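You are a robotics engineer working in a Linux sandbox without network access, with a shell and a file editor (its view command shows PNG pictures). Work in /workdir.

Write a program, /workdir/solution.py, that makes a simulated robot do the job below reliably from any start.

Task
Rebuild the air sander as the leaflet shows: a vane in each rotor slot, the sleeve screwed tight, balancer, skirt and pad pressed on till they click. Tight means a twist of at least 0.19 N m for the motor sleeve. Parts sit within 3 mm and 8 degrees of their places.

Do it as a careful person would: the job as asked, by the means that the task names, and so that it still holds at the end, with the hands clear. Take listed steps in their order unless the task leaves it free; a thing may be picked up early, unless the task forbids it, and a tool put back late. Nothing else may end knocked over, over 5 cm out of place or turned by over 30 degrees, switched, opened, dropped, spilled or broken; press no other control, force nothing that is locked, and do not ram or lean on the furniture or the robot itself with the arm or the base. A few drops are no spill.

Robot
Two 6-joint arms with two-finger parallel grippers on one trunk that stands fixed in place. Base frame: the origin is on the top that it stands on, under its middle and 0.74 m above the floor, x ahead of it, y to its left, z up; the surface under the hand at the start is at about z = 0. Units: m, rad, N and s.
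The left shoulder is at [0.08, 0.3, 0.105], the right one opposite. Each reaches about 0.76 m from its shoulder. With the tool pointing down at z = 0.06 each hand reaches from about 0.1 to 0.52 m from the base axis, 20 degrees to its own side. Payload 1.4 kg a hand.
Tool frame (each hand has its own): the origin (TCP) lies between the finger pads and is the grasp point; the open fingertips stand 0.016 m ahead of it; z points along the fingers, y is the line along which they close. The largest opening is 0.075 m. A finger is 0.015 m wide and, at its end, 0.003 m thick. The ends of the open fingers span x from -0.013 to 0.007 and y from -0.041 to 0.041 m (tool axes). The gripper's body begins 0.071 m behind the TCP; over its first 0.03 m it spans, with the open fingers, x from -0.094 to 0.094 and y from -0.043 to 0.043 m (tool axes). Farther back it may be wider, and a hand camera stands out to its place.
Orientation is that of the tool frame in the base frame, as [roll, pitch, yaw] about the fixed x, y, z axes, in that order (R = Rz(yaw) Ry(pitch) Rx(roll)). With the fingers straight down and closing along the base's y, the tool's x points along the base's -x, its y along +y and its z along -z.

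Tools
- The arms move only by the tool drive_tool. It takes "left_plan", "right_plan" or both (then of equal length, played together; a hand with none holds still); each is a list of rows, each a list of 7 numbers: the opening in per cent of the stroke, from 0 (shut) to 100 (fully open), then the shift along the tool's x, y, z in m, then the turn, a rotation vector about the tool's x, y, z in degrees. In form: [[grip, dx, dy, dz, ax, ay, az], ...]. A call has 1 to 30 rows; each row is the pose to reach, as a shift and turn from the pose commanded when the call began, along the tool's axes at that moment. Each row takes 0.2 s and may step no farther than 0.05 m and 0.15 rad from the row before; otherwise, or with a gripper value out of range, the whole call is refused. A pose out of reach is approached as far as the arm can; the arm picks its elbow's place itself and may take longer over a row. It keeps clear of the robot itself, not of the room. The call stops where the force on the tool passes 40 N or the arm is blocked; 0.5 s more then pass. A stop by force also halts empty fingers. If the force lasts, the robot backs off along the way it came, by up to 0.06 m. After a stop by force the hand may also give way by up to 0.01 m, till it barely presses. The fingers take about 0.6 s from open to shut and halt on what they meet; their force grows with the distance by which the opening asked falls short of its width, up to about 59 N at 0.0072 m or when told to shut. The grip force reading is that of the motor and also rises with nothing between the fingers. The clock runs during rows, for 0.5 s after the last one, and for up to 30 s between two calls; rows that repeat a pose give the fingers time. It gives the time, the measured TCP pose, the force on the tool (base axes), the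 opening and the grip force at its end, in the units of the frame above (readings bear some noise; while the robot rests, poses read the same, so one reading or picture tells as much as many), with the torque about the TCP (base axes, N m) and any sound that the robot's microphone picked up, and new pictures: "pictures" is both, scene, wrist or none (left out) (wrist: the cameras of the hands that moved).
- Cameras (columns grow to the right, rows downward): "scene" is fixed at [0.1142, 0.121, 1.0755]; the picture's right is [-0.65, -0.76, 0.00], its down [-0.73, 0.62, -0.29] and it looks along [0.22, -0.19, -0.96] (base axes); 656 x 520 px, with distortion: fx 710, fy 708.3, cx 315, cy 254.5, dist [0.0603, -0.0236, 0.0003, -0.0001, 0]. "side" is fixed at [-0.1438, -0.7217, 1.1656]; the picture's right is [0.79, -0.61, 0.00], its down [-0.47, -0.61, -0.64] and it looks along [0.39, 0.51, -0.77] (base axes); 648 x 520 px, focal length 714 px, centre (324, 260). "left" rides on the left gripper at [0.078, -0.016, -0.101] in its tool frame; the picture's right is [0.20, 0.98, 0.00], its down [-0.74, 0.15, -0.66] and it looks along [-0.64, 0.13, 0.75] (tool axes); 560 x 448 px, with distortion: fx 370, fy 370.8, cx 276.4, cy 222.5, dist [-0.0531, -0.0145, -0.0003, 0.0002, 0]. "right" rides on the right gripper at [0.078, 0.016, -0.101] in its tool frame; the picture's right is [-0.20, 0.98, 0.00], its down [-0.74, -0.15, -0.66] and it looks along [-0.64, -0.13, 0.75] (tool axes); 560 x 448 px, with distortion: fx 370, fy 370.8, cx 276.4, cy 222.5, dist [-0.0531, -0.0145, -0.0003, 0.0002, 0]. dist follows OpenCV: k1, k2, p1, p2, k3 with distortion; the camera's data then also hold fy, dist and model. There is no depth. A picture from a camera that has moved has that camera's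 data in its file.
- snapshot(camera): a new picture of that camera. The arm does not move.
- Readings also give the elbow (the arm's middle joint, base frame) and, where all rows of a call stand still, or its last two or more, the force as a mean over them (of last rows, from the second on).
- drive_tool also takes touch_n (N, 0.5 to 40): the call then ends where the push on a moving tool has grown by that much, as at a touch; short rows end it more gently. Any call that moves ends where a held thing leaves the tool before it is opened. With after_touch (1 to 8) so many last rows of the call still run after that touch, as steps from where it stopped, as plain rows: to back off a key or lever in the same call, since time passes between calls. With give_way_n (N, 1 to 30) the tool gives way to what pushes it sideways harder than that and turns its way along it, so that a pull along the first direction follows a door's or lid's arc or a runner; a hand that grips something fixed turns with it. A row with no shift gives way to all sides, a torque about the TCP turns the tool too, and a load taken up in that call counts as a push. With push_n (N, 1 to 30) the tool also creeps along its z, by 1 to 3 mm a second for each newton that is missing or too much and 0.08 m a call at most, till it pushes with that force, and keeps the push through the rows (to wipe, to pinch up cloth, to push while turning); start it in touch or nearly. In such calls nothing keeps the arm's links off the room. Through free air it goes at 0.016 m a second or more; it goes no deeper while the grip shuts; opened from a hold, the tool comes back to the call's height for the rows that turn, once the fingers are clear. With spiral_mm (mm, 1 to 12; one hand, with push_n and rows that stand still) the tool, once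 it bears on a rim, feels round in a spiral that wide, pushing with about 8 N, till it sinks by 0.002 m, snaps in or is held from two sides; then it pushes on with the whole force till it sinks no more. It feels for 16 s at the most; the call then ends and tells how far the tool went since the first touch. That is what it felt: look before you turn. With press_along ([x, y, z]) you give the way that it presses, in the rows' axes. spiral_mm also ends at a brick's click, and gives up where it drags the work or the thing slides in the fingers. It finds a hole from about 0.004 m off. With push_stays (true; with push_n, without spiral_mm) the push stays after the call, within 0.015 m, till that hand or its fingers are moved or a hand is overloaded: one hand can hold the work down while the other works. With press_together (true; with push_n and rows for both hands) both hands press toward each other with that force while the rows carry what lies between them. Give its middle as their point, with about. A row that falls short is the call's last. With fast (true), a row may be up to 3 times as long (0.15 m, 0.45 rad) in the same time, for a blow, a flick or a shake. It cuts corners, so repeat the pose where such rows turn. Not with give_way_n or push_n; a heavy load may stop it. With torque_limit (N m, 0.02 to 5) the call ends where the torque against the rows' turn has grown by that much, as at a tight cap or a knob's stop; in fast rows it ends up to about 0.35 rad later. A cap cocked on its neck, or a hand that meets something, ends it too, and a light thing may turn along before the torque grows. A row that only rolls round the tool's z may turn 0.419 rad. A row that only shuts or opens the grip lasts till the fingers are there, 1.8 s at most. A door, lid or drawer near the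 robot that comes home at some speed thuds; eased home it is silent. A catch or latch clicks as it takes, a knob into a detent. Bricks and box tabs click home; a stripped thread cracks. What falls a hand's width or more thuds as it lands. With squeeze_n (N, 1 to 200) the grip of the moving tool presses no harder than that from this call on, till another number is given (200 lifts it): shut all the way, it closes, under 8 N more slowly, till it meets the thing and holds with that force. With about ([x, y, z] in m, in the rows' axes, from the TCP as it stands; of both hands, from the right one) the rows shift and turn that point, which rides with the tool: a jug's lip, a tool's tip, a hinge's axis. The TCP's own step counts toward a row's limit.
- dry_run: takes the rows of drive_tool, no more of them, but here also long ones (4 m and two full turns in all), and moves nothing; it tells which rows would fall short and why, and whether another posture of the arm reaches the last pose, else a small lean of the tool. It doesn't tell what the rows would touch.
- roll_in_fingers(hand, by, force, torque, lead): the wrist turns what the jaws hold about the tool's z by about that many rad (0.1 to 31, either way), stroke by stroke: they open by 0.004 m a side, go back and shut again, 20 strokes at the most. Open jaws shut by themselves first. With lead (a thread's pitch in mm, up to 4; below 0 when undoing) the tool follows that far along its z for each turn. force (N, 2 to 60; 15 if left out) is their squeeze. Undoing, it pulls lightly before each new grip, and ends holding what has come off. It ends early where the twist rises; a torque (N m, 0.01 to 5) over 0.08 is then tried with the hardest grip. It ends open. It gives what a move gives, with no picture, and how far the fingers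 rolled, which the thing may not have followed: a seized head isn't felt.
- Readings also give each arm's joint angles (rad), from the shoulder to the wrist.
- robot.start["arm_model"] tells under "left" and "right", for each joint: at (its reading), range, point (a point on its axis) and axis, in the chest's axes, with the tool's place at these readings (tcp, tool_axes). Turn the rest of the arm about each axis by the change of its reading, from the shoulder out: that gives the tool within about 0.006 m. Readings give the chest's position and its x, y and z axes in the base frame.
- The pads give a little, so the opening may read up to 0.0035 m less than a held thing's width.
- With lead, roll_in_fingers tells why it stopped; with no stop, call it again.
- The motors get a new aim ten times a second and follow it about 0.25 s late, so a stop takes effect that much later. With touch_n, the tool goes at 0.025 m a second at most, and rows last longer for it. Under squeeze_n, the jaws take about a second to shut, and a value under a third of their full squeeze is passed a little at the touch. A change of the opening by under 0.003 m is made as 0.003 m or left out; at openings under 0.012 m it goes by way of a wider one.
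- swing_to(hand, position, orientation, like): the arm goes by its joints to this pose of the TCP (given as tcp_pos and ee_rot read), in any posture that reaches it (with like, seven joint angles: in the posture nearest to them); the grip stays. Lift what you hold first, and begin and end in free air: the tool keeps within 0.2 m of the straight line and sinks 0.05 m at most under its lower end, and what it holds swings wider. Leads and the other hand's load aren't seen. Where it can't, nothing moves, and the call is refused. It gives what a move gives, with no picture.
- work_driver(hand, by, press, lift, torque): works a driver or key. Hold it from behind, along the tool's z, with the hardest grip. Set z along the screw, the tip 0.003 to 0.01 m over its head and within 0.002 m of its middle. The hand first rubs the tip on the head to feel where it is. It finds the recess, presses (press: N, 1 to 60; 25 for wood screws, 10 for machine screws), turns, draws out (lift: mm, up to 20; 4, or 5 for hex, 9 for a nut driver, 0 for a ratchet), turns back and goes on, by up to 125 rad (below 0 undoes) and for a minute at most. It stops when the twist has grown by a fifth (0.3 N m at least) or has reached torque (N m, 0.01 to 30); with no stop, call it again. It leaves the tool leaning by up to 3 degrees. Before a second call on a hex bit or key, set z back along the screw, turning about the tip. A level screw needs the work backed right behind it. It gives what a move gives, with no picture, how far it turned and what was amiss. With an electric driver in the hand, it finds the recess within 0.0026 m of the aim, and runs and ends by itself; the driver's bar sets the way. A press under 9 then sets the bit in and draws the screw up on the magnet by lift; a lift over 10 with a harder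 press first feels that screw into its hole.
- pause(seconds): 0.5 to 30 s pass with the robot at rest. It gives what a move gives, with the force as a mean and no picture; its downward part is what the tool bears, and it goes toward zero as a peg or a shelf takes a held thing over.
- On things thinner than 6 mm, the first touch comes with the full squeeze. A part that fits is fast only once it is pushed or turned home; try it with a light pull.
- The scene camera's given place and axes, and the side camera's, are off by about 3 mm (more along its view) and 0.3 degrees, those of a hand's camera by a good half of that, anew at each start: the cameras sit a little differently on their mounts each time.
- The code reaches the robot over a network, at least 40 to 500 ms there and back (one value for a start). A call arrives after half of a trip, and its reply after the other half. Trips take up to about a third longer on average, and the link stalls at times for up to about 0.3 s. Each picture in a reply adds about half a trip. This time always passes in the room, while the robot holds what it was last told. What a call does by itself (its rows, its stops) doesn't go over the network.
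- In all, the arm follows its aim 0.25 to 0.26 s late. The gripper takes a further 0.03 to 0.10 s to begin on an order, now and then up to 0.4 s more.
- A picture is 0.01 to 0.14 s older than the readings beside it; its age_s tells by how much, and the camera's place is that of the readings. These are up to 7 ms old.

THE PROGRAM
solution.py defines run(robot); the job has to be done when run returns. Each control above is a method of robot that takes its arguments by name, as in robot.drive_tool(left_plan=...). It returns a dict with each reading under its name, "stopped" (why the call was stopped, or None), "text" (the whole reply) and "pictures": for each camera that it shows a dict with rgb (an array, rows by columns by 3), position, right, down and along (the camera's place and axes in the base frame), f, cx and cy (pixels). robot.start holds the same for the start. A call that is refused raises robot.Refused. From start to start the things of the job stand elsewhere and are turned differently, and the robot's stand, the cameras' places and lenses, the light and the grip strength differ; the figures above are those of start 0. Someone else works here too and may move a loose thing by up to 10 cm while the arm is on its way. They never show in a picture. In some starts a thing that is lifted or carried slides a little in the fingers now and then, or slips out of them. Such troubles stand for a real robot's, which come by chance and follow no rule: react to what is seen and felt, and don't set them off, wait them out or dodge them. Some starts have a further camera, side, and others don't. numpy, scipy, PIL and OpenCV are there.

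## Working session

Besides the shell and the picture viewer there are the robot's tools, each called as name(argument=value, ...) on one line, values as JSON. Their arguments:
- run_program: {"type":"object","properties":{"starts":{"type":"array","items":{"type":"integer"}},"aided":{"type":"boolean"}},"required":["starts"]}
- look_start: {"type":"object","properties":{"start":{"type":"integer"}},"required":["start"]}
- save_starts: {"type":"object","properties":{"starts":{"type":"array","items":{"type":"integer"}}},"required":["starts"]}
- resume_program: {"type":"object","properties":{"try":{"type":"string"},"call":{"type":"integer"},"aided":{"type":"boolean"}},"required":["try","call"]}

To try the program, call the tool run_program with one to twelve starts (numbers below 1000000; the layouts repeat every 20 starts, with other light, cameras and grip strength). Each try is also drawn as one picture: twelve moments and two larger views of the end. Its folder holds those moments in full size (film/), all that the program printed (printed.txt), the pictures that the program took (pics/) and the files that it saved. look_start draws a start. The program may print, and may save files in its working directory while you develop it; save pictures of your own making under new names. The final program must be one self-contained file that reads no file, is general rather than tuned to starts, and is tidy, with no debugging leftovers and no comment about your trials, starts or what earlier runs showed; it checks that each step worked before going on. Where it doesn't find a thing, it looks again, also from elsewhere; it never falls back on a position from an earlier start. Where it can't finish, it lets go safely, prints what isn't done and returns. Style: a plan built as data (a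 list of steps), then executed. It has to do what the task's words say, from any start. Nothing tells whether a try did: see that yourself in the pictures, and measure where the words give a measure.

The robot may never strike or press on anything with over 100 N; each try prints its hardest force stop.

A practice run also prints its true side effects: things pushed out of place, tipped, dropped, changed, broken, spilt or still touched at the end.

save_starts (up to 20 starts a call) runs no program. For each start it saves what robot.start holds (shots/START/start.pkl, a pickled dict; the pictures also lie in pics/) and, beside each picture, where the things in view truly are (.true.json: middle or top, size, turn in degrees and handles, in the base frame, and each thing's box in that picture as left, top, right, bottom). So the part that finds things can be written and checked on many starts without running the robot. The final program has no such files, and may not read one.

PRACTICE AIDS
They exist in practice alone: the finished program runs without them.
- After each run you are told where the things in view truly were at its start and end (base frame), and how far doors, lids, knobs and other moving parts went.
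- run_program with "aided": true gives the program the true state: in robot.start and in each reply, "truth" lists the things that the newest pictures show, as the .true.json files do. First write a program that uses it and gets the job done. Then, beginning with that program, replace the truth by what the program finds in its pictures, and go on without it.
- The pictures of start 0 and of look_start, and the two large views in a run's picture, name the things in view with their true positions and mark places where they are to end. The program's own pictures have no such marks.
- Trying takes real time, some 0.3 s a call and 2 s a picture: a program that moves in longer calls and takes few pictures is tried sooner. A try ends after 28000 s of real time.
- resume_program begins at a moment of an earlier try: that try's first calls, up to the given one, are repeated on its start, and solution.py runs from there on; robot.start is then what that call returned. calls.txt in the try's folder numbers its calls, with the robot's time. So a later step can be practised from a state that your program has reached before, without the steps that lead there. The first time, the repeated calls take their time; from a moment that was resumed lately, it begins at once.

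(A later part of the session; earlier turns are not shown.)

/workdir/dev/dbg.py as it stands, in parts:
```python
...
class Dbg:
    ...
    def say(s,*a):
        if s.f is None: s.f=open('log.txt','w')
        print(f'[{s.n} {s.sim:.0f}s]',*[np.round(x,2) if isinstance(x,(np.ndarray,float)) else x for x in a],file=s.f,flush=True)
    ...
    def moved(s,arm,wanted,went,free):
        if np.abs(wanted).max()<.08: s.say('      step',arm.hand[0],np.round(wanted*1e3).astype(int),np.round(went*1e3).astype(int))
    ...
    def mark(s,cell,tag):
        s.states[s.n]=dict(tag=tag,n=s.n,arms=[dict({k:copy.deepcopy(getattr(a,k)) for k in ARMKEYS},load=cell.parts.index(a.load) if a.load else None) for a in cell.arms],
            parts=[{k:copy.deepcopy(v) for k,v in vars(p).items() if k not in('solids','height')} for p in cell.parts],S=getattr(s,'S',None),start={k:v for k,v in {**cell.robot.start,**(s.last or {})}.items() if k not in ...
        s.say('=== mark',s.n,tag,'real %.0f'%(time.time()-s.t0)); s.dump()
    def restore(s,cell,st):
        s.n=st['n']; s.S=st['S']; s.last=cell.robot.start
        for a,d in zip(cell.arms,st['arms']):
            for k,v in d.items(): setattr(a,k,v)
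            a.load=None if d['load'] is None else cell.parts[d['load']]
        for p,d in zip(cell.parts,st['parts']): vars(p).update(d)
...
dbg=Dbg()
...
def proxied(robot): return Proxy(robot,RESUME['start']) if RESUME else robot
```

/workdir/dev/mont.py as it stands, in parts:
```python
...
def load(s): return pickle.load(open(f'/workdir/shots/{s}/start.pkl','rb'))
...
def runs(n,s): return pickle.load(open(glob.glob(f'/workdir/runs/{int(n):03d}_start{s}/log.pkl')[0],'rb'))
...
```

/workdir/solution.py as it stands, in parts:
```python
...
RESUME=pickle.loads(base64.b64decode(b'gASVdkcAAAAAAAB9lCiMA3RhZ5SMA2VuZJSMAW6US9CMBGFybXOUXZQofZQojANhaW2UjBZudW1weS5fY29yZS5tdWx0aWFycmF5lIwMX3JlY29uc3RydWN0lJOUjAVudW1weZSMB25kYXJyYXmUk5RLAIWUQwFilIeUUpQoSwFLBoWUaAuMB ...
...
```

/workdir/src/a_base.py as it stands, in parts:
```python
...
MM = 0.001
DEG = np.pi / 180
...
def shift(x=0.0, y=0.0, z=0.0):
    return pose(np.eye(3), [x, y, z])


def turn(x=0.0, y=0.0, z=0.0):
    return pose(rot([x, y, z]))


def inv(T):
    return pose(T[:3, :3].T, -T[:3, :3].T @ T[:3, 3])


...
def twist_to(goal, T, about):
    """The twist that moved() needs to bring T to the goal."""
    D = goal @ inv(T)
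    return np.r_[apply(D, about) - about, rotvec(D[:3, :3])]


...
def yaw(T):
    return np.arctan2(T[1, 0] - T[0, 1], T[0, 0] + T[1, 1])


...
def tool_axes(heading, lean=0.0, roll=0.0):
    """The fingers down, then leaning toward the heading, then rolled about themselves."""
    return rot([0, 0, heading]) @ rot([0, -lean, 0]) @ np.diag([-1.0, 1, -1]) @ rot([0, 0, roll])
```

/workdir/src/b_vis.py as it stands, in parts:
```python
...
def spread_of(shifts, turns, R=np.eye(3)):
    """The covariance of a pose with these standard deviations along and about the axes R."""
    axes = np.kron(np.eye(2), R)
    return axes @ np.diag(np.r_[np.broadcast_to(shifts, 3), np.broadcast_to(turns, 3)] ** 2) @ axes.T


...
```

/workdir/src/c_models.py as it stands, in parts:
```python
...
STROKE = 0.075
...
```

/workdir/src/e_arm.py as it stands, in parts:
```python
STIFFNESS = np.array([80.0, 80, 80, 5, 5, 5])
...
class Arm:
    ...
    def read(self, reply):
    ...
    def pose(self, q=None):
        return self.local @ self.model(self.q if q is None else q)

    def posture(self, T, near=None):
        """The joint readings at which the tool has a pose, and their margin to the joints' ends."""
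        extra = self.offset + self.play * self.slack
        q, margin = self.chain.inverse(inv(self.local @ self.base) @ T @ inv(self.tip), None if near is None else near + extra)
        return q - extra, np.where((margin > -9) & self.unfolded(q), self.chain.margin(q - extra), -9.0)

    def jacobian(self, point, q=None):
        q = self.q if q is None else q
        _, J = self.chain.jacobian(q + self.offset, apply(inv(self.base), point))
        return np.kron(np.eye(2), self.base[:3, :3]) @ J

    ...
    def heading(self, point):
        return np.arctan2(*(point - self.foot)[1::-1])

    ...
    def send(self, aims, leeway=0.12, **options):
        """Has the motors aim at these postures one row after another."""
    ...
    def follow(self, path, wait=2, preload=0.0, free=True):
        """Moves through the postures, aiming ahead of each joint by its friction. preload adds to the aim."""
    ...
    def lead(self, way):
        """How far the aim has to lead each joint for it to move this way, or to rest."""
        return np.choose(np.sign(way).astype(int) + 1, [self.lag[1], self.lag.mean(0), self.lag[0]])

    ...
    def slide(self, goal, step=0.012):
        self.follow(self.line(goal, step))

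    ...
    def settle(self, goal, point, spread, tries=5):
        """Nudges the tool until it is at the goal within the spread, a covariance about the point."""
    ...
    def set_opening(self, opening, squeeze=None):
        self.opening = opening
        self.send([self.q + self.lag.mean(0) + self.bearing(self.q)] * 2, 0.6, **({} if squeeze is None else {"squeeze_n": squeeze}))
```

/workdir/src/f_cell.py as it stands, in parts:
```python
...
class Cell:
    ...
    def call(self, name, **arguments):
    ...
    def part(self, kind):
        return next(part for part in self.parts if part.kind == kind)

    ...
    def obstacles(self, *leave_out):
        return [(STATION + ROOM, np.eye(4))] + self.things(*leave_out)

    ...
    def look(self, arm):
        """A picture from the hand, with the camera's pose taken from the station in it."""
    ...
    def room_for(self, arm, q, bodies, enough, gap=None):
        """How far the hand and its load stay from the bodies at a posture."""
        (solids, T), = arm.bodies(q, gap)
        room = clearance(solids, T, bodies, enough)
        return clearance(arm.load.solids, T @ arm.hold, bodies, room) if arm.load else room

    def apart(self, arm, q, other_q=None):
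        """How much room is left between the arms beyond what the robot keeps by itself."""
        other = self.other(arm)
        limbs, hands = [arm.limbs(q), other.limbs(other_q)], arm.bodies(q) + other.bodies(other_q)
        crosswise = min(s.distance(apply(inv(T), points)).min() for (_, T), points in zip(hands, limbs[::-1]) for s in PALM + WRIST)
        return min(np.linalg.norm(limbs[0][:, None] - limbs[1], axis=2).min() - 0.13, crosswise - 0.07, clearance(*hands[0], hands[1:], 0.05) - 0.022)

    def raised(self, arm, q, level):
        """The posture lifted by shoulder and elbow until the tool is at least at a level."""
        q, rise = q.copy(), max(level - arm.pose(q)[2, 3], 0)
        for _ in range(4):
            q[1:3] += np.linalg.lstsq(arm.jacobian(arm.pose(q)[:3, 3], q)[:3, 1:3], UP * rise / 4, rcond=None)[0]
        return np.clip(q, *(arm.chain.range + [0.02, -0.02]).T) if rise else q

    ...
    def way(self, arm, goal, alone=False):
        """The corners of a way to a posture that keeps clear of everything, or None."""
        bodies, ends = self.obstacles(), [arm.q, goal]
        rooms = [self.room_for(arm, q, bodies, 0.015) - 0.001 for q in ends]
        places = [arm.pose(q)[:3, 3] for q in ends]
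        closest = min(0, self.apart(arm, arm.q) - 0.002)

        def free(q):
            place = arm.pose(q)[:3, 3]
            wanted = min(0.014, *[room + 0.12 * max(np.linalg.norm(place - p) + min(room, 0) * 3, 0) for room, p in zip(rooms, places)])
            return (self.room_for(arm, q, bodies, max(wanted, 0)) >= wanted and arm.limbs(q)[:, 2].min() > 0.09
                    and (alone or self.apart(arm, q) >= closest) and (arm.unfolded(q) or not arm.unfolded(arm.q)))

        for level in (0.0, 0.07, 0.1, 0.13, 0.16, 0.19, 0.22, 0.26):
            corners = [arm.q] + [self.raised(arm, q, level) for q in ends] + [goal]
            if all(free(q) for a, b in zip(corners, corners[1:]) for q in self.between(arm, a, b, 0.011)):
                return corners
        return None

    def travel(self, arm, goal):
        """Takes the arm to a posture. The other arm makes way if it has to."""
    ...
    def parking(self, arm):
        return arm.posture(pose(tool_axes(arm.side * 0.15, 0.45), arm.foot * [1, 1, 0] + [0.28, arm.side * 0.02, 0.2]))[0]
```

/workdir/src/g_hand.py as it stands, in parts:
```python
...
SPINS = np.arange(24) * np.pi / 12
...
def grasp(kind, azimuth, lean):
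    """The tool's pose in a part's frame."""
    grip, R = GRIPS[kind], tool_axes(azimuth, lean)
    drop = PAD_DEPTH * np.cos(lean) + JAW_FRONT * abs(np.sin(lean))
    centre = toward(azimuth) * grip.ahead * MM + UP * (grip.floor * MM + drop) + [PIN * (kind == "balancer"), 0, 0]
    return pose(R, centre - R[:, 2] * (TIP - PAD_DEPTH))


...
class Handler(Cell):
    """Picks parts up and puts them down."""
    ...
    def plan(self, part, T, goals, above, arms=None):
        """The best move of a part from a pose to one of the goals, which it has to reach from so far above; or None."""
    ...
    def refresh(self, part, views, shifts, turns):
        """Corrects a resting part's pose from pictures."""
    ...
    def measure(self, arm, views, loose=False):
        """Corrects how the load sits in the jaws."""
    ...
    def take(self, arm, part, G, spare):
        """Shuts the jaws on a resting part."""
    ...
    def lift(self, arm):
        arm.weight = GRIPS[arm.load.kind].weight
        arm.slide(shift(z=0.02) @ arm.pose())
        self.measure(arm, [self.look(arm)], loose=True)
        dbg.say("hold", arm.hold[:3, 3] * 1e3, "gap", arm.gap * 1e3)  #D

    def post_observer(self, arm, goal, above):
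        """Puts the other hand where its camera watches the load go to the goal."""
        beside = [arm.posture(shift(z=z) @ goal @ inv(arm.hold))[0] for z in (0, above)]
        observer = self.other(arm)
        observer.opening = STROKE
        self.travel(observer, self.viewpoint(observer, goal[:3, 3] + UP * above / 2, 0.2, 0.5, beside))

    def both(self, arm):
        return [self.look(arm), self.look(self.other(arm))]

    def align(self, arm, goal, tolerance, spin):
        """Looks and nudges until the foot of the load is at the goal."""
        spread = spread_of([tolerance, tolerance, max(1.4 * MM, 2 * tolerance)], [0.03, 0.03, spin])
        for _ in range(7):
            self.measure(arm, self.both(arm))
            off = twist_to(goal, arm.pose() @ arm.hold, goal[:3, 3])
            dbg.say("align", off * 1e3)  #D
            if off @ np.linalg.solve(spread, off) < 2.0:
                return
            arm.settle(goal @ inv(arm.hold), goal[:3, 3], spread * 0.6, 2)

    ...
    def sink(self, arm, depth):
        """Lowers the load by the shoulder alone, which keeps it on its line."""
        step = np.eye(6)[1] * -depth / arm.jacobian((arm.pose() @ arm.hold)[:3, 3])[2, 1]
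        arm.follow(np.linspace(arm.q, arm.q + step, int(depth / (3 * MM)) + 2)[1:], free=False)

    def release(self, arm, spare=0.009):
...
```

```bash
cd /workdir && grep -n "mark\|  ! \|shut\|hold\|sunk\|plan\|align" runs/013_start0/log.txt | cut -c1-220; tail -3 runs/013_start0/log.txt; cat > dev/off.py <<'F'
from dw import *
import re
for f in sorted(glob.glob('/workdir/src/[e-z]_*.py')): exec(compile(open(f).read(),f,'exec'))
exec(open('/workdir/dev/dbg.py').read())
dbg.say=lambda *a: print(*[np.round(x,2) if isinstance(x,(np.ndarray,float)) else x for x in a]); dbg.show=lambda *a,**k: None
def more(r,s): return pickle.load(open(glob.glob(f'/workdir/runs/{r:03d}_start{s}*')[0]+'/more.pkl','rb'))
def state(r,s,n=None,cls=None):
    M=more(r,s); st=M['states'][n if n is not None else max(M['states'])]
    class R: start=st['start']
    cell=(cls or Handler)(R); dbg.restore(cell,st); return cell,M
F
cat > dev/t.py <<'F'
from off import *
cell,M=state(13,0); L=runs(13,0)[-1]
for a in cell.arms: a.read(M['calls'][-1][3])
arm=cell.arms[1]; part=cell.part('sleeve'); arm.load=part; arm.hold=inv(L['tool'])@L['load'][0][1]
print(cell.arms[0].q,arm.q,arm.pose()[:3,3],cell.arms[0].pose()[:3,3])
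T=arm.pose()@arm.hold
for a in SPINS[::2]:
    q,m=arm.posture(shift(z=.147)@turn(z=yaw(T)+a)@inv(arm.hold))
    if m>0: print(a,q,m,cell.apart(arm,q),cell.room_for(arm,q,cell.obstacles(),.02),cell.way(arm,q) is not None,cell.way(arm,q,True) is not None)
print(cell.room_for(arm,arm.q,cell.obstacles(),.02),cell.apart(arm,arm.q))
for lv in (.07,.1,.13,.16,.19,.22,.26):
    q=cell.raised(arm,arm.q,lv); print(lv,arm.pose(q)[:3,3],cell.room_for(arm,q,cell.obstacles(),.02),cell.apart(arm,q))
F
cd dev; python3 t.py
```

```text
1:[208 0s] === mark 208 front plate real 1
2:[208 0s] plan right lean 22.0 (array([1.06, 0.1 , 2.07, 0.53, 1.61, 0.11]), array(0.98)) (array([0.77, 0.31, 1.42, 0.97, 1.56, 0.  ]), array(0.57))
11:[219 236s] shut front plate 37.4 58.9
14:[221 238s] hold [ 3.83 -0.56 18.45] gap 37.4
19:[227 249s] align [ 0.95 -0.97  3.08 -1.49  0.05 -0.54]
25:[231 252s] align [ -0.84   0.83   2.77  10.74  14.96 -47.16]
31:[235 255s] align [  0.3    0.19  -1.33  -4.83  14.84 -20.3 ]
32:[235 255s] === mark 235 front plate hover real 69
34:[236 257s] sunk [ 0.24  0.39 23.95 -7.79 -1.99 21.9 ] [-0.31 18.17 -3.96 -2.1  -0.04  2.24]
39:[239 258s] align [ 0.84 -0.43  0.56  0.34 -2.   -1.66]
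45:[243 261s] align [ -0.96   1.2    0.48  13.    11.68 -47.4 ]
51:[247 264s] align [  0.13   0.15   0.27   4.14   3.44 -18.77]
52:[247 264s] === mark 247 front plate hover real 93
54:[248 266s] sunk [  0.04   0.33  23.53 -13.13   7.06  20.85] [-0.27 23.22 -7.07  0.04  0.77  2.4 ]
59:[251 268s] align [ 0.71 -0.31  1.    0.21 -4.35  2.53]
65:[255 271s] align [ -0.63   0.94   0.96   8.39   5.6  -25.83]
71:[259 274s] align [ 0.03  0.36  0.89  3.31  0.74 -8.13]
72:[259 274s] === mark 259 front plate hover real 119
74:[260 276s] sunk [  0.15   0.19  23.54 -13.53   8.39   9.41] [-0.88 22.52 -3.82 -2.71 -1.39  0.54]
79:[263 277s] align [ 0.4   0.09  0.5  -0.19 -2.17 -4.39]
80:[263 277s] === mark 263 front plate hover real 128
82:[264 279s] sunk [ -0.56   1.01  21.3  -13.48  14.86   6.5 ] [-2.18 18.16 -8.54  0.38 -1.78  0.38]
83:[265 282s] sunk [-0.41  1.11  1.18 -6.66  6.    2.48] [  3.   -19.53  10.63 -19.72  -3.54   8.61]
87:[267 282s] === mark 267 front plate down real 143
91:[271 285s] === mark 271 sleeve real 151
92:[271 285s] plan right lean 30.0 (array([ 0.64,  0.64,  1.28,  0.65,  1.52, -0.08]), array(0.89)) (array([0.77, 0.17, 1.65, 0.73, 1.56, 0.01]), array(0.81))
105:[284 301s] shut sleeve 53.6 58.8
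109:[286 302s] hold [18.72 -0.95 40.91] gap 53.6
[286 302s]   look right q=0.64 n=134 d= [ 0.44 -0.06  1.2   2.68 -3.21 -1.49]
[286 302s]     fit sleeve q=0.72 n=172 at [125.62  26.44  33.11] up [-0.64 -0.4 ] yaw -32.0 d [ 0.41 -1.08 -0.12  1.31  5.08  0.2 ]
[286 302s] hold [18.72 -0.95 40.91] gap 53.6
[ 0.83 -0.49  2.22  0.55  1.58 -0.07] [ 0.63  0.63  1.2   0.71  1.51 -0.08] [0.12 0.02 0.08] [-0.1   0.11  0.15]
0.0 [0.76 0.2  1.35 1.   1.57 0.03] 0.5378295589016249 0.017157028686075583 0.02 False False
0.5235987755982988 [ 0.69  0.26  1.27  1.1   1.28 -0.49] 0.43530205191119453 0.015522050155194166 0.02 False False
1.0471975511965976 [ 0.65  0.44  1.    1.42  1.09 -1.07] 0.12073038622790655 0.02392184685393143 0.02 False False
5.235987755982989 [0.88 0.42 1.02 1.41 2.05 1.14] 0.12504981045445795 -0.0446393422887662 0.02 False False
5.759586531581287 [0.83 0.25 1.28 1.1  1.85 0.56] 0.43391299358733804 -0.0013542716300042543 0.02 False False
0.00446611986271888 0.028000000000000004
0.07 [0.12 0.02 0.08] 0.00446611986271888 0.028000000000000004
0.1 [0.12 0.02 0.1 ] 0.0054693526617113075 0.028000000000000004
0.13 [0.12 0.02 0.13] 0.017188126423676522 0.028000000000000004
0.16 [0.12 0.02 0.16] 0.02 0.028000000000000004
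0.19 [0.12 0.02 0.19] 0.02 0.028000000000000004
0.22 [0.12 0.02 0.22] 0.02 0.028000000000000004
0.26 [0.11 0.02 0.26] 0.02 0.028000000000000004
```

```bash
cd /workdir && sed -n '15,82p' runs/013_start0/log.txt | grep -v "look left" | cut -c1-150
```

```text
[225 249s]       step r [ -7  -1  25 -18   2   1] [ -9   0  35 -28   5   2]
[226 249s]   look right q=0.70 n=312 d= [ 0.67 -0.35  0.49  0.94 -1.58 -2.38]
[227 249s]     fit front plate q=0.67 n=143 at [ -0.95   0.98 137.42] up [-0.   -0.09] yaw -150.0 d [ 0.34  0.17 -0.27  2.37 -0.42 -0.02]
[227 249s] align [ 0.95 -0.97  3.08 -1.49  0.05 -0.54]
[228 251s]       step r [  0  -7   0   0   0 -31] [  1  -2   1  -1  -3 -32]
[229 252s]       step r [  0  -6   0   0   0 -15] [  0   0  -1   1   1 -20]
[230 252s]   look right q=0.70 n=301 d= [ 0.03  0.35  0.79  2.   -0.96  0.29]
[231 252s]     fit front plate q=0.68 n=142 at [  0.92  -0.81 137.75] up [-0.87  0.6 ] yaw -147.3 d [ 0.05  0.03 -0.03  0.32  0.27  0.  ]
[231 252s] align [ -0.84   0.83   2.77  10.74  14.96 -47.16]
[232 254s]       step r [ 0 -6  0  0  0 25] [  0 -13   4  -3   1  27]
[233 255s]       step r [0 4 0 0 0 3] [ 0  2  1  0 -2  4]
[234 255s]   look right q=0.73 n=302 d= [-0.48  0.3  -0.49  1.33  1.94 -0.88]
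[235 255s]     fit front plate q=0.69 n=143 at [ -0.32  -0.2  141.82] up [-0.85 -0.29] yaw -148.8 d [-0.   -0.02  0.    0.03  0.31  0.  ]
[235 255s] align [  0.3    0.19  -1.33  -4.83  14.84 -20.3 ]
[235 255s] === mark 235 front plate hover real 69
[236 257s]       step r [ 0 23  0  0  0  0] [ 1 19 -1  1  0 -1]
[236 257s] sunk [ 0.24  0.39 23.95 -7.79 -1.99 21.9 ] [-0.31 18.17 -3.96 -2.1  -0.04  2.24]
[237 258s]       step r [ -2  -3 -18  16   1  21] [ -2  -4 -19  18   4  20]
[238 258s]   look right q=0.73 n=309 d= [ 0.41 -0.79  0.36 -0.28 -1.23 -2.19]
[239 258s]     fit front plate q=0.68 n=144 at [ -0.84   0.43 139.94] up [0.11 0.02] yaw -149.9 d [ 0.16  0.11 -0.14  1.14 -0.25 -0.01]
[239 258s] align [ 0.84 -0.43  0.56  0.34 -2.   -1.66]
[240 260s]       step r [  0   0   0   0   0 -19] [  3   1   0  -1  -2 -16]
[241 261s]       step r [  0  -2   0   0   0 -34] [  0  -1   0  -1  -2 -36]
[242 261s]   look right q=0.70 n=295 d= [-0.98  0.9   0.44  1.65  0.07  3.99]
[243 261s]     fit front plate q=0.67 n=143 at [  1.02  -1.16 140.05] up [-0.69  0.73] yaw -147.3 d [-0.08 -0.05  0.08 -0.45  0.84 -0.01]
[243 261s] align [ -0.96   1.2    0.48  13.    11.68 -47.4 ]
[244 263s]       step r [ 0  0  0  0  0 33] [ 0  1  0  1  1 34]
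[245 264s]       step r [0 0 0 0 0 2] [0 0 0 0 1 1]
[246 264s]   look right q=0.70 n=305 d= [-0.81  0.38 -0.37 -0.28  1.4  -0.12]
[247 264s]     fit front plate q=0.68 n=143 at [ -0.13  -0.15 140.23] up [-0.2   0.24] yaw -148.9 d [-0.03 -0.01  0.02  0.69 -0.06  0.  ]
[247 264s] align [  0.13   0.15   0.27   4.14   3.44 -18.77]
[247 264s] === mark 247 front plate hover real 93
[248 266s]       step r [ 0 23  0  0  0  0] [ 0 13  2 -2 -1 -1]
[248 266s] sunk [  0.04   0.33  23.53 -13.13   7.06  20.85] [-0.27 23.22 -7.07  0.04  0.77  2.4 ]
[249 268s]       step r [ -2 -13  -4   2   3  20] [ -4 -12  -3   3   2  21]
[250 268s]   look right q=0.70 n=314 d= [ 0.32 -0.8   0.19  0.04 -0.26 -1.33]
[251 268s]     fit front plate q=0.68 n=143 at [ -0.71   0.32 139.5 ] up [0.25 0.01] yaw -150.1 d [-0.05 -0.04  0.03  0.51 -0.03 -0.  ]
[251 268s] align [ 0.71 -0.31  1.    0.21 -4.35  2.53]
[252 270s]       step r [  0   0   0   0   0 -15] [  1   0   3  -3   0 -14]
[253 271s]       step r [  0  -3   0   0   0 -14] [  1  -1  -1   1   0 -18]
[254 271s]   look right q=0.71 n=301 d= [-0.59  0.37  0.16  1.19  0.38  1.4 ]
[255 271s]     fit front plate q=0.68 n=143 at [  0.66  -0.93 139.55] up [-0.33  0.48] yaw -148.5 d [ 0.04  0.04 -0.01  0.51  0.91 -0.  ]
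[255 271s] align [ -0.63   0.94   0.96   8.39   5.6  -25.83]
[256 273s]       step r [ 0  0  0  0  0 24] [ 1 -1  1 -1  1 29]
[257 274s]       step r [  0   0   0   0   0 -11] [-1  0  0  0 -1 -9]
[258 274s]   look right q=0.69 n=310 d= [-0.75  0.52 -0.02  1.34  0.92  1.02]
[259 274s]     fit front plate q=0.68 n=144 at [ -0.03  -0.37 139.61] up [-0.04  0.19] yaw -149.5 d [-0.01 -0.01 -0.   -0.35 -0.31  0.  ]
[259 274s] align [ 0.03  0.36  0.89  3.31  0.74 -8.13]
[259 274s] === mark 259 front plate hover real 119
[260 276s]       step r [ 0 23  0  0  0  0] [ 1 14 -1  1  1 -1]
[260 276s] sunk [  0.15   0.19  23.54 -13.53   8.39   9.41] [-0.88 22.52 -3.82 -2.71 -1.39  0.54]
[261 277s]       step r [ -2 -14  -2   0  -1   9] [ -5 -16   1  -1  -4   6]
[262 277s]   look right q=0.73 n=311 d= [ 0.14 -0.3   0.53  2.4  -0.27 -1.75]
[263 277s]     fit front plate q=0.68 n=143 at [ -0.4   -0.09 140.01] up [ 0.12 -0.01] yaw -149.7 d [-0.04 -0.02  0.04  0.47  0.61 -0.  ]
[263 277s] align [ 0.4   0.09  0.5  -0.19 -2.17 -4.39]
[263 277s] === mark 263 front plate hover real 128
[264 279s]       step r [ 0 23  0  0  0  0] [ 3 19  3 -2  1  0]
[264 279s] sunk [ -0.56   1.01  21.3  -13.48  14.86   6.5 ] [-2.18 18.16 -8.54  0.38 -1.78  0.38]
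```

```bash
cd /workdir && cat > dev/ed.py <<'F'
def sub(f,a,b,n=1):
    f='/workdir/src/'+[x for x in __import__('os').listdir('/workdir/src') if x.startswith(f+'_')][0]
    s=open(f).read(); assert s.count(a)>=1,(f,a); assert n==0 or s.count(a)==n,(f,a,s.count(a)); open(f,'w').write(s.replace(a,b))
F
cd dev && python3 - <<'F'
from ed import *
sub('g','goal[:3, 3], spread * 0.6, 2)','goal[:3, 3], spread * 0.6, 1)')
sub('f','''        def free(q):
            place = arm.pose(q)[:3, 3]
            wanted = min(0.014, *[room + 0.12 * max(np.linalg.norm(place - p) + min(room, 0) * 3, 0) for room, p in zip(rooms, places)])
''','''        def free(q, lenience):
            place = arm.pose(q)[:3, 3]
            wanted = min(0.014, *[room + 0.12 * max(np.linalg.norm(place - p) + min(room, 0) * 3 - lenience, 0) for room, p in zip(rooms, places)])
''')
sub('f','''        for level in (0.0, 0.07, 0.1, 0.13, 0.16, 0.19, 0.22, 0.26):
''','''        for lenience, level in itertools.product((0.005, 0.06), (0.0, 0.07, 0.1, 0.13, 0.16, 0.19, 0.22, 0.26)):
''')
sub('f','if all(free(q) for','if all(free(q, lenience) for')
F
cat > x9.py <<'F'
def run(robot):
    cell=Handler(proxied(robot))
    try: go(cell)
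    finally: dbg.mark(cell,'exit'); print('real',time.time()-dbg.t0)
def go(cell):
    dbg.restore(cell,RESUME)
    for kind,z,entry,clear in (('sleeve',80,0,57),):
        part=cell.part(kind); dbg.mark(cell,kind); seat=shift(z=z*MM); above=(clear+10)*MM
        move,spare=cell.plan(part,part.T,[seat@turn(z=a) for a in SPINS],above); arm,G,goal=move
        dbg.say('plan',arm.hand,'lean',np.arccos(-G[2,2])/DEG,arm.posture(part.T@G),arm.posture(goal@G))
        cell.take(arm,part,G,spare); cell.lift(arm)
        cell.post_observer(arm,goal,above)
        cell.travel(arm,arm.posture(shift(z=above)@goal@inv(arm.hold))[0])
        if clear>entry: cell.align(arm,shift(z=above)@goal,1.2*MM,.3)
        hover=shift(z=(entry+3.5)*MM)@goal
        arm.slide(hover@inv(arm.hold),.006)
        cell.align(arm,hover,.4*MM,.3)
        dbg.mark(cell,kind+' hover')
        cell.sink(arm,.009); dbg.say('sunk',twist_to(arm.pose()@arm.hold,goal,goal[:3,3])*1e3,(arm.aim-arm.q)*1e3)
        cell.measure(arm,cell.both(arm))
        dbg.mark(cell,kind+' down')
        cell.release(arm)
        cell.refresh(part,cell.both(arm),[1*MM,1*MM,2*MM],[.02,.02,.05]); part.seated=True
        dbg.mark(cell,'rests')
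        h=arm.heading(np.zeros(3)); T=pose(tool_axes(h),[0,0,.105])
        arm.set_opening(STROKE)
        dbg.say(arm.posture(T),arm.posture(shift(z=.045)@T))
        for lean,back in ((20,.0),(10,0),(0,0)):
            arm.slide(pose(tool_axes(h,lean*DEG),[0,0,.105+lean*.001]))
        for k in range(3):
            cell.look(arm); dbg.say('off',twist_to(T,arm.pose(),T[:3,3])*1e3)
            arm.settle(T,T[:3,3],spread_of(.001,.012),1)
        cell.refresh(part,cell.both(arm),[1*MM,1*MM,2*MM],[.02,.02,.05])
        dbg.mark(cell,'around')
        for k in range(3):
            r=cell.call('roll_in_fingers',hand=arm.hand,by=12,lead=1.5,torque=.3,force=20); dbg.say(r['text'])
            cell.refresh(part,cell.both(arm),[1*MM,1*MM,3*MM],[.02,.02,.05]); dbg.say(dbg.truth.get('motor sleeve'))
            dbg.mark(cell,'rolled')
F
./mk x9.py 13 0 271
```

```text
(no output)
```

resume_program(try="013_start0", call=271, aided=true)

```text
start 0: the program ran to its end; ended at 444 s after 62 calls; force stops 0; side effects: sander body is still touched; sander sleeve is still touched; picture: runs/014_start0/film.png
truly, at the start (base frame, m): rear end plate middle [0.256, -0.159, 0.021], turned -102.0 degrees; rotor middle [0.5, -0.097, 0.04], turned 109.0 degrees; motor cylinder middle [0.331, 0.326, 0.023], turned -84.0 degrees; vane middle [0.465, 0.28, 0.022], turned -90.0 degrees; vane middle [0.465, 0.242, 0.022], turned -90.0 degrees; vane middle [0.465, 0.204, 0.022], turned -90.0 degrees; vane middle [0.465, 0.166, 0.022], turned -90.0 degrees; vane middle [0.465, 0.128, 0.022], turned -90.0 degrees; front end plate middle [0.235, -0.007, 0.018], turned -140.0 degrees; motor sleeve middle [0.481, 0.01, 0.039], turned -32.0 degrees; balancer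 middle [0.368, -0.244, 0.022], turned 132.0 degrees; dust skirt middle [0.376, -0.388, 0.019], turned 117.0 degrees; sanding pad middle [0.484, -0.369, 0.023], turned 1.0 degrees; clamped sander body middle [0.36, -0.027, 0.046], turned -90.0 degrees; sander work board middle [0.365, -0.02, 0.012], turned -90.0 degrees; leaflet middle [0.646, 0.005, 0.133], turned -91.0 degrees
truly, at the end (base frame, m): rotor middle [0.36, -0.015, 0.109], turned 135.0 degrees; vane middle [0.465, 0.28, 0.022], turned -90.0 degrees; vane middle [0.465, 0.242, 0.022], turned -90.0 degrees; vane middle [0.465, 0.204, 0.022], turned -90.0 degrees; vane middle [0.465, 0.166, 0.022], turned -90.0 degrees; vane middle [0.465, 0.128, 0.022], turned -90.0 degrees; front end plate middle [0.36, -0.015, 0.117], turned -148.0 degrees; motor sleeve middle [0.36, -0.015, 0.103], turned -129.0 degrees; balancer middle [0.368, -0.244, 0.022], turned 132.0 degrees; dust skirt middle [0.376, -0.388, 0.019], turned 117.0 degrees; sanding pad middle [0.484, -0.369, 0.023], turned 1.0 degrees; clamped sander body middle [0.36, -0.027, 0.046], turned -90.0 degrees; sander work board middle [0.365, -0.02, 0.012], turned -90.0 degrees; leaflet middle [0.646, 0.005, 0.133], turned -91.0 degrees
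real 490.59950709342957
```

```bash
cd /workdir && grep -v "look \|step \|^left\|^chest\|^right_e\|^right_j" runs/014_start0/log.txt | cut -c1-330
```

```text
[271 0s] === mark 271 sleeve real 114
[271 0s] plan right lean 30.0 (array([ 0.64,  0.64,  1.28,  0.65,  1.52, -0.08]), array(0.89)) (array([0.77, 0.17, 1.65, 0.73, 1.56, 0.01]), array(0.81))
[274 289s]     fit sleeve q=0.71 n=170 at [122.14  25.32  11.57] up [-0.18  0.17] yaw -32.0 d [ 1.06  0.4  -0.03 -3.05 -3.06 -0.01]
[276 291s]     fit sleeve q=0.66 n=174 at [121.94  25.44  11.78] up [-0.35  0.06] yaw -32.0 d [-0.29  0.07  0.21  1.96 -3.08  0.02]
[280 295s]     fit sleeve q=0.68 n=179 at [121.97  25.25  11.86] up [-0.27  0.02] yaw -32.0 d [ 0.07 -0.21  0.08  0.71  1.42  0.  ]
[284 300s] shut sleeve 53.6 58.6
[286 302s]     fit sleeve q=0.74 n=171 at [126.12  26.94  34.73] up [-0.68 -0.62] yaw -32.0 d [ 0.58 -0.85  0.04  2.49  2.7   0.1 ]
[286 302s] hold [18.42 -0.92 39.84] gap 53.6
[290 308s]     fit sleeve q=0.74 n=284 at [  0.37   0.26 147.31] up [-0.22 -0.35] yaw -30.1 d [-0.22 -0.2   0.14  0.53  0.99  0.01]
[290 308s] align [-0.37 -0.27 -0.31 -6.09  3.87  0.96]
[293 312s]     fit sleeve q=0.60 n=289 at [ 1.53  2.52 84.84] up [-0.71 -0.55] yaw -30.0 d [-0.25 -0.18  0.02 -1.96 -0.05 -0.02]
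[293 312s] align [-1.55 -2.54 -1.29 -9.55 12.46  0.61]
[296 313s]     fit sleeve q=0.61 n=289 at [ 1.51  2.02 84.25] up [-0.71 -0.37] yaw -29.7 d [-0.02  0.    0.03  0.99  0.25  0.01]
[296 313s] align [-1.53 -2.01 -0.71 -6.38 12.44 -5.25]
[299 315s]     fit sleeve q=0.62 n=289 at [ 2.02  1.55 84.32] up [-0.92 -0.16] yaw -29.2 d [-0.02 -0.02  0.01 -0.19 -0.09 -0.  ]
[299 315s] align [ -2.05  -1.52  -0.78  -2.61  16.1  -14.28]
[302 317s]     fit sleeve q=0.60 n=290 at [ 1.7   1.71 84.33] up [-0.75 -0.27] yaw -29.5 d [ 0.04  0.01 -0.02 -0.09  0.56  0.  ]
[302 317s] align [-1.73 -1.7  -0.8  -4.68 13.11 -9.29]
[305 319s]     fit sleeve q=0.63 n=289 at [-0.12  0.08 83.51] up [-0.42  0.08] yaw -29.5 d [ 0.12  0.13 -0.05  0.55 -0.82  0.  ]
[305 319s] align [ 0.11 -0.08 -0.01  1.42  7.32 -8.95]
[305 319s] === mark 305 sleeve hover real 196
[306 321s] sunk [ -0.06   0.77  -2.9  -11.45   0.5    8.67] [ -1.74  18.23 -10.55  -1.76  -3.12   0.24]
[308 321s]     fit sleeve q=0.65 n=281 at [ 0.17  0.25 77.23] up [-0.01  0.55] yaw -29.5 d [ 0.07  0.02  0.01  1.96 -2.33  0.01]
[308 321s] === mark 308 sleeve down real 207
[312 324s]     fit sleeve q=0.67 n=376 at [ 0.18  0.05 76.  ] up [0.07 0.17] yaw -29.5 d [ 0.05 -0.38 -1.22  6.74  1.49 -0.09]
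[312 324s] === mark 312 rests real 217
[313 326s] (array([ 0.77,  0.76,  0.82,  1.5 ,  1.57, -0.  ]), array(0.04)) (array([ 0.77,  1.  ,  0.18,  1.9 ,  1.57, -0.01]), array(-9.))
[317 330s] off [ 0.63  2.27 -2.54 -0.61 -0.92  2.35]
[319 332s] off [-0.06  0.88  1.97 -5.75 -0.92  1.68]
[321 333s] off [ 1.01  1.51  0.97 -1.47 -5.74  8.52]
[324 335s]     fit sleeve q=0.59 n=304 at [-0.04  0.13 75.8 ] up [0.19 0.14] yaw -29.5 d [-0.16  0.07 -0.21  0.5   2.08 -0.1 ]
[324 335s] === mark 324 around real 236
[325 392s]   ! roll_in_fingers the arm has no room for the strokes ['fingers rolled: 1.798', 'strokes: 5', 'stopped: the arm has no room for the strokes']
[325 392s] time: 391.7
right_tcp_pos: [0.3597, -0.0064, 0.0794]
right_ft_force: [-2.4, -2.3, 3.9]
right_torque: [0.06, -0.08, 0.01]
right_finger_gap: 0.058
right_grip_force: 16.8
fingers rolled: 1.798
strokes: 5
stopped: the arm has no room for the strokes
[327 392s]     fit sleeve q=0.51 n=282 at [ 0.07 -0.09 75.8 ] up [-0.11 -0.01] yaw -29.5 d [-0.04 -0.29 -0.    2.64 -5.28  0.01]
[327 392s] [{'name': 'motor sleeve', 'centre': [0.36, -0.015, 0.103], 'size': [0.055, 0.055, 0.055], 'yaw': -128.0, 'tilt': 0, 'foot_top_z': [0.076, 0.13]}]
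[327 392s] === mark 327 rolled real 356
[328 419s]   ! roll_in_fingers the arm has no room for the strokes ['fingers rolled: 0.052', 'strokes: 3', 'stopped: the arm has no room for the strokes']
[328 419s] time: 418.9
right_tcp_pos: [0.361, -0.0081, 0.0815]
right_ft_force: [-0.1, 1.0, 0.9]
right_torque: [-0.12, -0.12, 0.13]
right_finger_gap: 0.0576
right_grip_force: 18.3
fingers rolled: 0.052
strokes: 3
stopped: the arm has no room for the strokes
[330 419s]     fit sleeve q=0.47 n=287 at [ 0.16 -0.1  75.73] up [-0.07 -0.36] yaw -29.5 d [ 0.12 -0.18 -0.07  6.05  0.81  0.07]
[330 419s] [{'name': 'motor sleeve', 'centre': [0.36, -0.015, 0.103], 'size': [0.055, 0.055, 0.055], 'yaw': -128.0, 'tilt': 0, 'foot_top_z': [0.076, 0.13]}]
[330 419s] === mark 330 rolled real 431
[331 444s]   ! roll_in_fingers the arm has no room for the strokes ['fingers rolled: 0.052', 'strokes: 3', 'stopped: the arm has no room for the strokes']
[331 444s] time: 443.6
right_tcp_pos: [0.3609, -0.0066, 0.0866]
right_ft_force: [2.5, 3.3, 2.6]
right_torque: [-0.08, -0.15, 0.06]
right_finger_gap: 0.0544
right_grip_force: 16.6
fingers rolled: 0.052
strokes: 3
stopped: the arm has no room for the strokes
[333 444s]     fit sleeve q=0.46 n=283 at [ 0.08 -0.27 75.73] up [-0.17 -0.25] yaw -29.5 d [-0.14 -0.12  0.   -1.89 -1.89 -0.1 ]
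[333 444s] [{'name': 'motor sleeve', 'centre': [0.36, -0.015, 0.103], 'size': [0.055, 0.055, 0.055], 'yaw': -129.0, 'tilt': 0, 'foot_top_z': [0.076, 0.13]}]
[333 444s] === mark 333 rolled real 491
[333 444s] === mark 333 exit real 491
```

```bash
cd /workdir/dev && cat > x9.py <<'F'
def run(robot):
    cell=Handler(proxied(robot))
    try: go(cell)
    finally: dbg.mark(cell,'exit'); print('real',time.time()-dbg.t0)
def wrench(arm,point,way):
    return np.linalg.solve(arm.jacobian(point).T,STIFFNESS*(arm.aim-arm.q-arm.lead(way)))
def go(cell):
    dbg.restore(cell,RESUME)
    part=cell.part('sleeve'); arm=cell.arms[1]; other=cell.arms[0]
    cell.travel(other,cell.parking(other))
    h=arm.heading(np.zeros(3)); arm.set_opening(STROKE)
    def ring(a0,a1,z): 
        A=np.linspace(a0,a1,int(abs(a1-a0)/.12)+2)
        return arm.posture(np.array([shift(z=z)@grasp('sleeve',h+a,12*DEG) for a in A]))
    z=part.T[2,3]-.004
    q,m=ring(1.6,-1.6,z); dbg.say(m, q[0],q[-1])
    arm.slide(shift(z=z)@grasp('sleeve',h,12*DEG)); cell.look(arm); now=0
    for k in range(14):
        z=part.T[2,3]-.004
        arm.follow(ring(now,1.6,z)[0]); cell.look(arm)
        goal=shift(z=z)@grasp('sleeve',h+1.6,12*DEG); dbg.say('off',twist_to(goal,arm.pose(),goal[:3,3])*1e3)
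        arm.set_opening(0.0,6); dbg.say('grip',arm.gap*1e3,dbg.last['right_grip_force'])
        T=arm.pose(); A=np.linspace(0,-3.2,29)[1:]; top=0
        path,m=arm.posture(np.array([moved(T,np.r_[0,0,a*1.5*MM/6.28,0,0,a],np.zeros(3)) for a in A]))
        for c in range(4):
            arm.follow(path[c*7:c*7+7],wait=0,free=False); w=wrench(arm,np.array([0,0,.1]),path[c*7+6]-path[c*7+5]); top=min(top,w[5])
            dbg.say('  w',w,'lag',(arm.aim-arm.q)*1e3,dbg.last['right_torque'])
        arm.set_opening(STROKE); now=-1.6
        cell.refresh(part,[cell.look(arm)],[.3*MM,.3*MM,1*MM],[.005,.005,.05]); dbg.mark(cell,'stroke')
        if top<-.15: break
    arm.follow(ring(now,.5,z)[0]); cell.look(arm); dbg.mark(cell,'snug')
    arm.set_opening(0.0,200); T=arm.pose()
    for a in np.arange(1,25)*-.03:
        q,m=arm.posture(moved(T,np.r_[0,0,0,0,0,a],np.zeros(3)),arm.q); way=q-arm.q
        arm.follow([q],wait=0,free=False); w=wrench(arm,np.array([0,0,.1]),way)
        dbg.say('  tight',a,yaw(arm.pose()@inv(T)),w,(arm.aim-arm.q)*1e3,dbg.last['right_torque'])
    arm.set_opening(STROKE); cell.refresh(part,[cell.look(arm)],[.3*MM,.3*MM,1*MM],[.005,.005,.05])
F
./mk x9.py 14 0 312
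```

```text
(no output)
```

resume_program(try="014_start0", call=312, aided=true)

```text
start 0: the program ran to its end; ended at 373 s after 42 calls; force stops 0; side effects: none; picture: runs/015_start0/film.png
truly, at the start (base frame, m): rear end plate middle [0.256, -0.159, 0.021], turned -102.0 degrees; rotor middle [0.5, -0.097, 0.04], turned 109.0 degrees; motor cylinder middle [0.331, 0.326, 0.023], turned -84.0 degrees; vane middle [0.465, 0.28, 0.022], turned -90.0 degrees; vane middle [0.465, 0.242, 0.022], turned -90.0 degrees; vane middle [0.465, 0.204, 0.022], turned -90.0 degrees; vane middle [0.465, 0.166, 0.022], turned -90.0 degrees; vane middle [0.465, 0.128, 0.022], turned -90.0 degrees; front end plate middle [0.235, -0.007, 0.018], turned -140.0 degrees; motor sleeve middle [0.481, 0.01, 0.039], turned -32.0 degrees; balancer middle [0.368, -0.244, 0.022], turned 132.0 degrees; dust skirt middle [0.376, -0.388, 0.019], turned 117.0 degrees; sanding pad middle [0.484, -0.369, 0.023], turned 1.0 degrees; clamped sander body middle [0.36, -0.027, 0.046], turned -90.0 degrees; sander work board middle [0.365, -0.02, 0.012], turned -90.0 degrees; leaflet middle [0.646, 0.005, 0.133], turned -91.0 degrees
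truly, at the end (base frame, m): rear end plate middle [0.36, -0.015, 0.083], turned -75.0 degrees; rotor middle [0.36, -0.015, 0.109], turned 135.0 degrees; motor cylinder middle [0.36, -0.015, 0.1], turned -131.0 degrees; vane middle [0.465, 0.28, 0.022], turned -90.0 degrees; vane middle [0.465, 0.242, 0.022], turned -90.0 degrees; vane middle [0.465, 0.204, 0.022], turned -90.0 degrees; vane middle [0.465, 0.166, 0.022], turned -90.0 degrees; vane middle [0.465, 0.128, 0.022], turned -90.0 degrees; front end plate middle [0.36, -0.015, 0.117], turned -150.0 degrees; motor sleeve middle [0.36, -0.015, 0.103], turned 109.0 degrees; balancer middle [0.368, -0.244, 0.022], turned 132.0 degrees; dust skirt middle [0.376, -0.388, 0.019], turned 117.0 degrees; sanding pad middle [0.484, -0.369, 0.023], turned 1.0 degrees; clamped sander body middle [0.36, -0.027, 0.046], turned -90.0 degrees; sander work board middle [0.365, -0.02, 0.012], turned -90.0 degrees; leaflet middle [0.646, 0.005, 0.133], turned -91.0 degrees
real 228.67574906349182
```

```bash
cd /workdir && grep -v "look \|step \|^left\|^chest\|^right_e\|^right_j" runs/015_start0/log.txt | cut -c1-190
```

```text
[314 329s] [0.11 0.14 0.17 0.2  0.22 0.25 0.27 0.29 0.31 0.33 0.34 0.35 0.36 0.36 0.36 0.36 0.35 0.34 0.33 0.31 0.3  0.28 0.25 0.23 0.2  0.18 0.15 0.12] [ 0.79  0.54  1.12  1.42  1.36 -1.59]
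[318 335s] off [-0.22 -0.03 -2.49 -6.4   4.97  0.06]
[319 336s] grip 61.6 0.1
[320 338s]   w [ 1.51  2.58  2.12 -0.62  0.46 -0.13] lag [ -3.07 -29.65   7.89 -14.89  13.83  45.1 ] [-0.04, 0.31, 0.11]
[321 340s]   w [ 4.5   5.44  4.8  -1.44  1.29 -0.16] lag [ -3.85  16.   -35.06  -0.14  17.97  45.05] [0.21, 0.04, 0.15]
[322 342s]   w [ 3.07  4.32  3.98 -1.13  0.93 -0.21] lag [ -3.42  14.03 -32.67  48.21  14.63  44.84] [0.09, 0.04, 0.13]
[323 344s]   w [ 0.19  1.48  1.75 -0.34  0.17 -0.18] lag [ -2.95  11.01 -27.48  41.96   2.07  43.62] [0.19, -0.22, 0.11]
[325 346s]     fit sleeve q=0.68 n=193 at [ 0.24 -0.3  75.09] up [ 0.02 -0.11] yaw -29.5 d [ 0.03 -0.48 -0.92  4.89 -0.9  -0.21]
[325 346s] === mark 325 stroke real 127
[327 351s] === mark 327 snug real 134
[329 353s]   tight -0.03 -0.02 [ 2.86  3.6   2.2  -0.94  0.8   0.02] [ -2.17 -24.26   8.45 -11.95  12.66  18.75] [-0.13, 0.44, 0.13]
[330 354s]   tight -0.06 -0.05 [ 2.76  1.88  1.86 -0.54  0.7  -0.04] [  3.9   17.23 -27.68  31.79  16.34  26.04] [0.1, 0.29, 0.13]
[331 355s]   tight -0.09 -0.08 [ 0.4   1.34  0.74 -0.32  0.15 -0.04] [ -2.35  15.64 -25.04 -13.72  14.26  24.73] [0.15, 0.07, 0.12]
[332 356s]   tight -0.12 -0.11 [-7.82 -6.85 -7.48  1.88 -2.03 -0.16] [ -3.86 -27.58  -3.68 -16.36  15.14  28.44] [0.22, -0.3, 0.14]
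[333 357s]   tight -0.15 -0.14 [ 8.58  7.22  2.54 -1.96  2.2   0.02] [  3.61  -4.18   9.8  -11.57  14.45  22.64] [-0.29, 0.47, 0.13]
[334 357s]   tight -0.18 -0.17 [ 1.88  2.36  1.79 -0.62  0.53 -0.02] [ -3.76  16.58 -27.6   33.11  13.92  22.99] [0.06, 0.24, 0.09]
[335 358s]   tight -0.21 -0.2 [ 1.69  1.81  1.51 -0.48  0.46 -0.04] [ -5.33  16.18 -26.95  32.16  14.78  25.82] [0.13, 0.11, 0.14]
[336 359s]   tight -0.24 -0.23 [ 0.98  0.99  0.96 -0.27  0.27 -0.04] [ -5.79  15.27 -25.61  31.59  13.74  24.84] [0.32, -0.1, 0.16]
[337 360s]   tight -0.27 -0.26 [-1.14 -0.68 -1.07  0.21 -0.29 -0.07] [ -4.45 -28.29 -20.49  27.48  14.59  25.5 ] [0.24, -0.18, 0.12]
[338 361s]   tight -0.3 -0.29 [ 6.17  5.65  1.12 -1.48  1.6   0.01] [ -6.37  -6.92  12.98 -14.66  11.57  20.89] [-0.05, 0.23, 0.15]
[339 361s]   tight -0.33 -0.32 [ 1.16  1.1   0.69 -0.29  0.32 -0.03] [ -5.82 -26.85  11.98  31.12  12.42  22.79] [-0.21, 0.4, 0.18]
[340 362s]   tight -0.36 -0.35 [ 1.05  1.11  0.96 -0.3   0.29 -0.05] [ -5.63  15.72 -25.56  31.93  14.29  25.4 ] [-0.04, 0.09, 0.17]
[341 363s]   tight -0.39 -0.38 [ 5.97  5.87  0.98 -1.53  1.56  0.  ] [ -4.93  -6.26 -23.33  30.6   13.61  21.63] [0.02, 0.07, 0.14]
[342 364s]   tight -0.42 -0.41 [-5.68 -7.34 -1.41  1.85 -1.54 -0.09] [-0.32 -7.94 14.8  29.3  14.41 24.24] [0.02, 0.04, 0.13]
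[343 364s]   tight -0.45 -0.44 [ 0.19  0.19  0.02 -0.05  0.07 -0.04] [ -5.76 -28.02  13.64 -13.56  12.38  22.62] [-0.14, 0.26, 0.13]
[344 365s]   tight -0.48 -0.47 [ 0.32  0.17  0.46 -0.05  0.09 -0.05] [-6.44 14.22 12.26 31.1  13.62 23.39] [-0.01, 0.12, 0.14]
[345 366s]   tight -0.51 -0.5 [ 1.01  1.26  0.65 -0.33  0.29 -0.04] [ -4.75 -26.63 -24.54  32.48  13.63  22.53] [0.04, 0.1, 0.11]
[346 367s]   tight -0.54 -0.53 [ 1.46 -0.25  0.63 -0.01  0.34 -0.03] [  1.    15.3  -24.64  32.41  12.9   19.05] [0.11, 0.06, 0.13]
[347 368s]   tight -0.57 -0.56 [ 0.4   1.21  0.77 -0.29  0.16 -0.04] [ -2.79  15.29 -25.12  32.43  13.04  22.26] [0.2, -0.06, 0.11]
[348 368s]   tight -0.6 -0.59 [-2.21 -1.97 -1.84  0.55 -0.57 -0.05] [ -5.07 -30.   -18.57  28.14  11.33  22.86] [0.16, -0.02, 0.14]
[349 369s]   tight -0.63 -0.62 [-0.53 -0.71 -0.61  0.19 -0.13 -0.03] [ -6.31 -28.81  15.18 -14.3   10.68  20.77] [0.0, 0.15, 0.13]
[350 370s]   tight -0.66 -0.65 [ 1.35  1.45  0.94 -0.39  0.38 -0.04] [ -5.37 -26.65  11.46  33.81  13.38  23.06] [-0.11, 0.17, 0.12]
[351 371s]   tight -0.69 -0.68 [ 1.58  1.63  1.53 -0.45  0.45 -0.05] [ -5.66  15.68 -26.89  35.48  13.13  24.06] [-0.03, -0.02, 0.12]
[352 372s]   tight -0.72 -0.71 [-3.21 -3.09 -2.08  0.83 -0.84 -0.04] [ -5.49  10.41 -18.3   27.93  12.7   21.44] [0.3, -0.36, 0.16]
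[354 373s]     fit sleeve q=0.68 n=196 at [ 0.2   0.27 74.89] up [0.17 0.1 ] yaw -29.5 d [ 0.03  0.67 -0.19 -3.69  2.55  0.34]
[354 373s] === mark 354 exit real 229
```

```bash
cd /workdir/dev && cat > x9.py <<'F'
def run(robot):
    cell=Handler(proxied(robot))
    try: go(cell)
    finally: dbg.mark(cell,'exit'); print('real',time.time()-dbg.t0)
def go(cell):
    dbg.restore(cell,RESUME)
    part=cell.part('sleeve'); arm=cell.arms[1]; other=cell.arms[0]
    cell.travel(other,cell.parking(other))
    h=arm.heading(np.zeros(3)); arm.set_opening(STROKE)
    def ring(a0,a1,z): 
        A=np.linspace(a0,a1,int(abs(a1-a0)/.12)+2)
        return arm.posture(np.array([shift(z=z)@grasp('sleeve',h+a,12*DEG) for a in A]))
    z=part.T[2,3]-.004
    arm.slide(shift(z=z)@grasp('sleeve',h,12*DEG)); cell.look(arm); now=0
    for k in range(14):
        z=part.T[2,3]-.004
        arm.follow(ring(now,1.6,z)[0])
        arm.set_opening(0.0,6); arm.send([arm.aim],.6); dbg.say('grip',arm.gap*1e3,dbg.last['right_grip_force'])
        T=arm.pose(); A=np.linspace(0,-3.2,29)[1:]; top=0
        path,m=arm.posture(np.array([moved(T,np.r_[0,0,a*1.5*MM/6.28,0,0,a],np.zeros(3)) for a in A]))
        for c in range(2):
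            arm.follow(path[c*14:c*14+14],wait=2,free=False); top=max(top,(arm.aim-arm.q)[5])
            dbg.say('  lag',(arm.aim-arm.q)*1e3,dbg.last['right_torque'],arm.gap*1e3,dbg.last['right_grip_force'])
        arm.set_opening(STROKE,200); now=-1.6
        cell.refresh(part,[cell.look(arm)],[.3*MM,.3*MM,1*MM],[.005,.005,.05]); dbg.say(dbg.truth.get('motor sleeve')); dbg.mark(cell,'stroke')
        if top>.045: break
    arm.follow(ring(now,.5,z)[0]); cell.look(arm); dbg.mark(cell,'snug')
    arm.set_opening(0.0,200); T=arm.pose()
    for a in np.arange(1,25)*-.04:
        q,m=arm.posture(moved(T,np.r_[0,0,0,0,0,a],np.zeros(3)),arm.q)
        arm.follow([q],wait=1,free=False)
        dbg.say('  tight',a,yaw(arm.pose()@inv(T))*1e3,(arm.aim-arm.q)*1e3,dbg.last['right_torque'])
    arm.set_opening(STROKE); cell.refresh(part,[cell.look(arm)],[.3*MM,.3*MM,1*MM],[.005,.005,.05]); dbg.say(dbg.truth.get('motor sleeve'))
F
./mk x9.py 14 0 312
```

```text
(no output)
```

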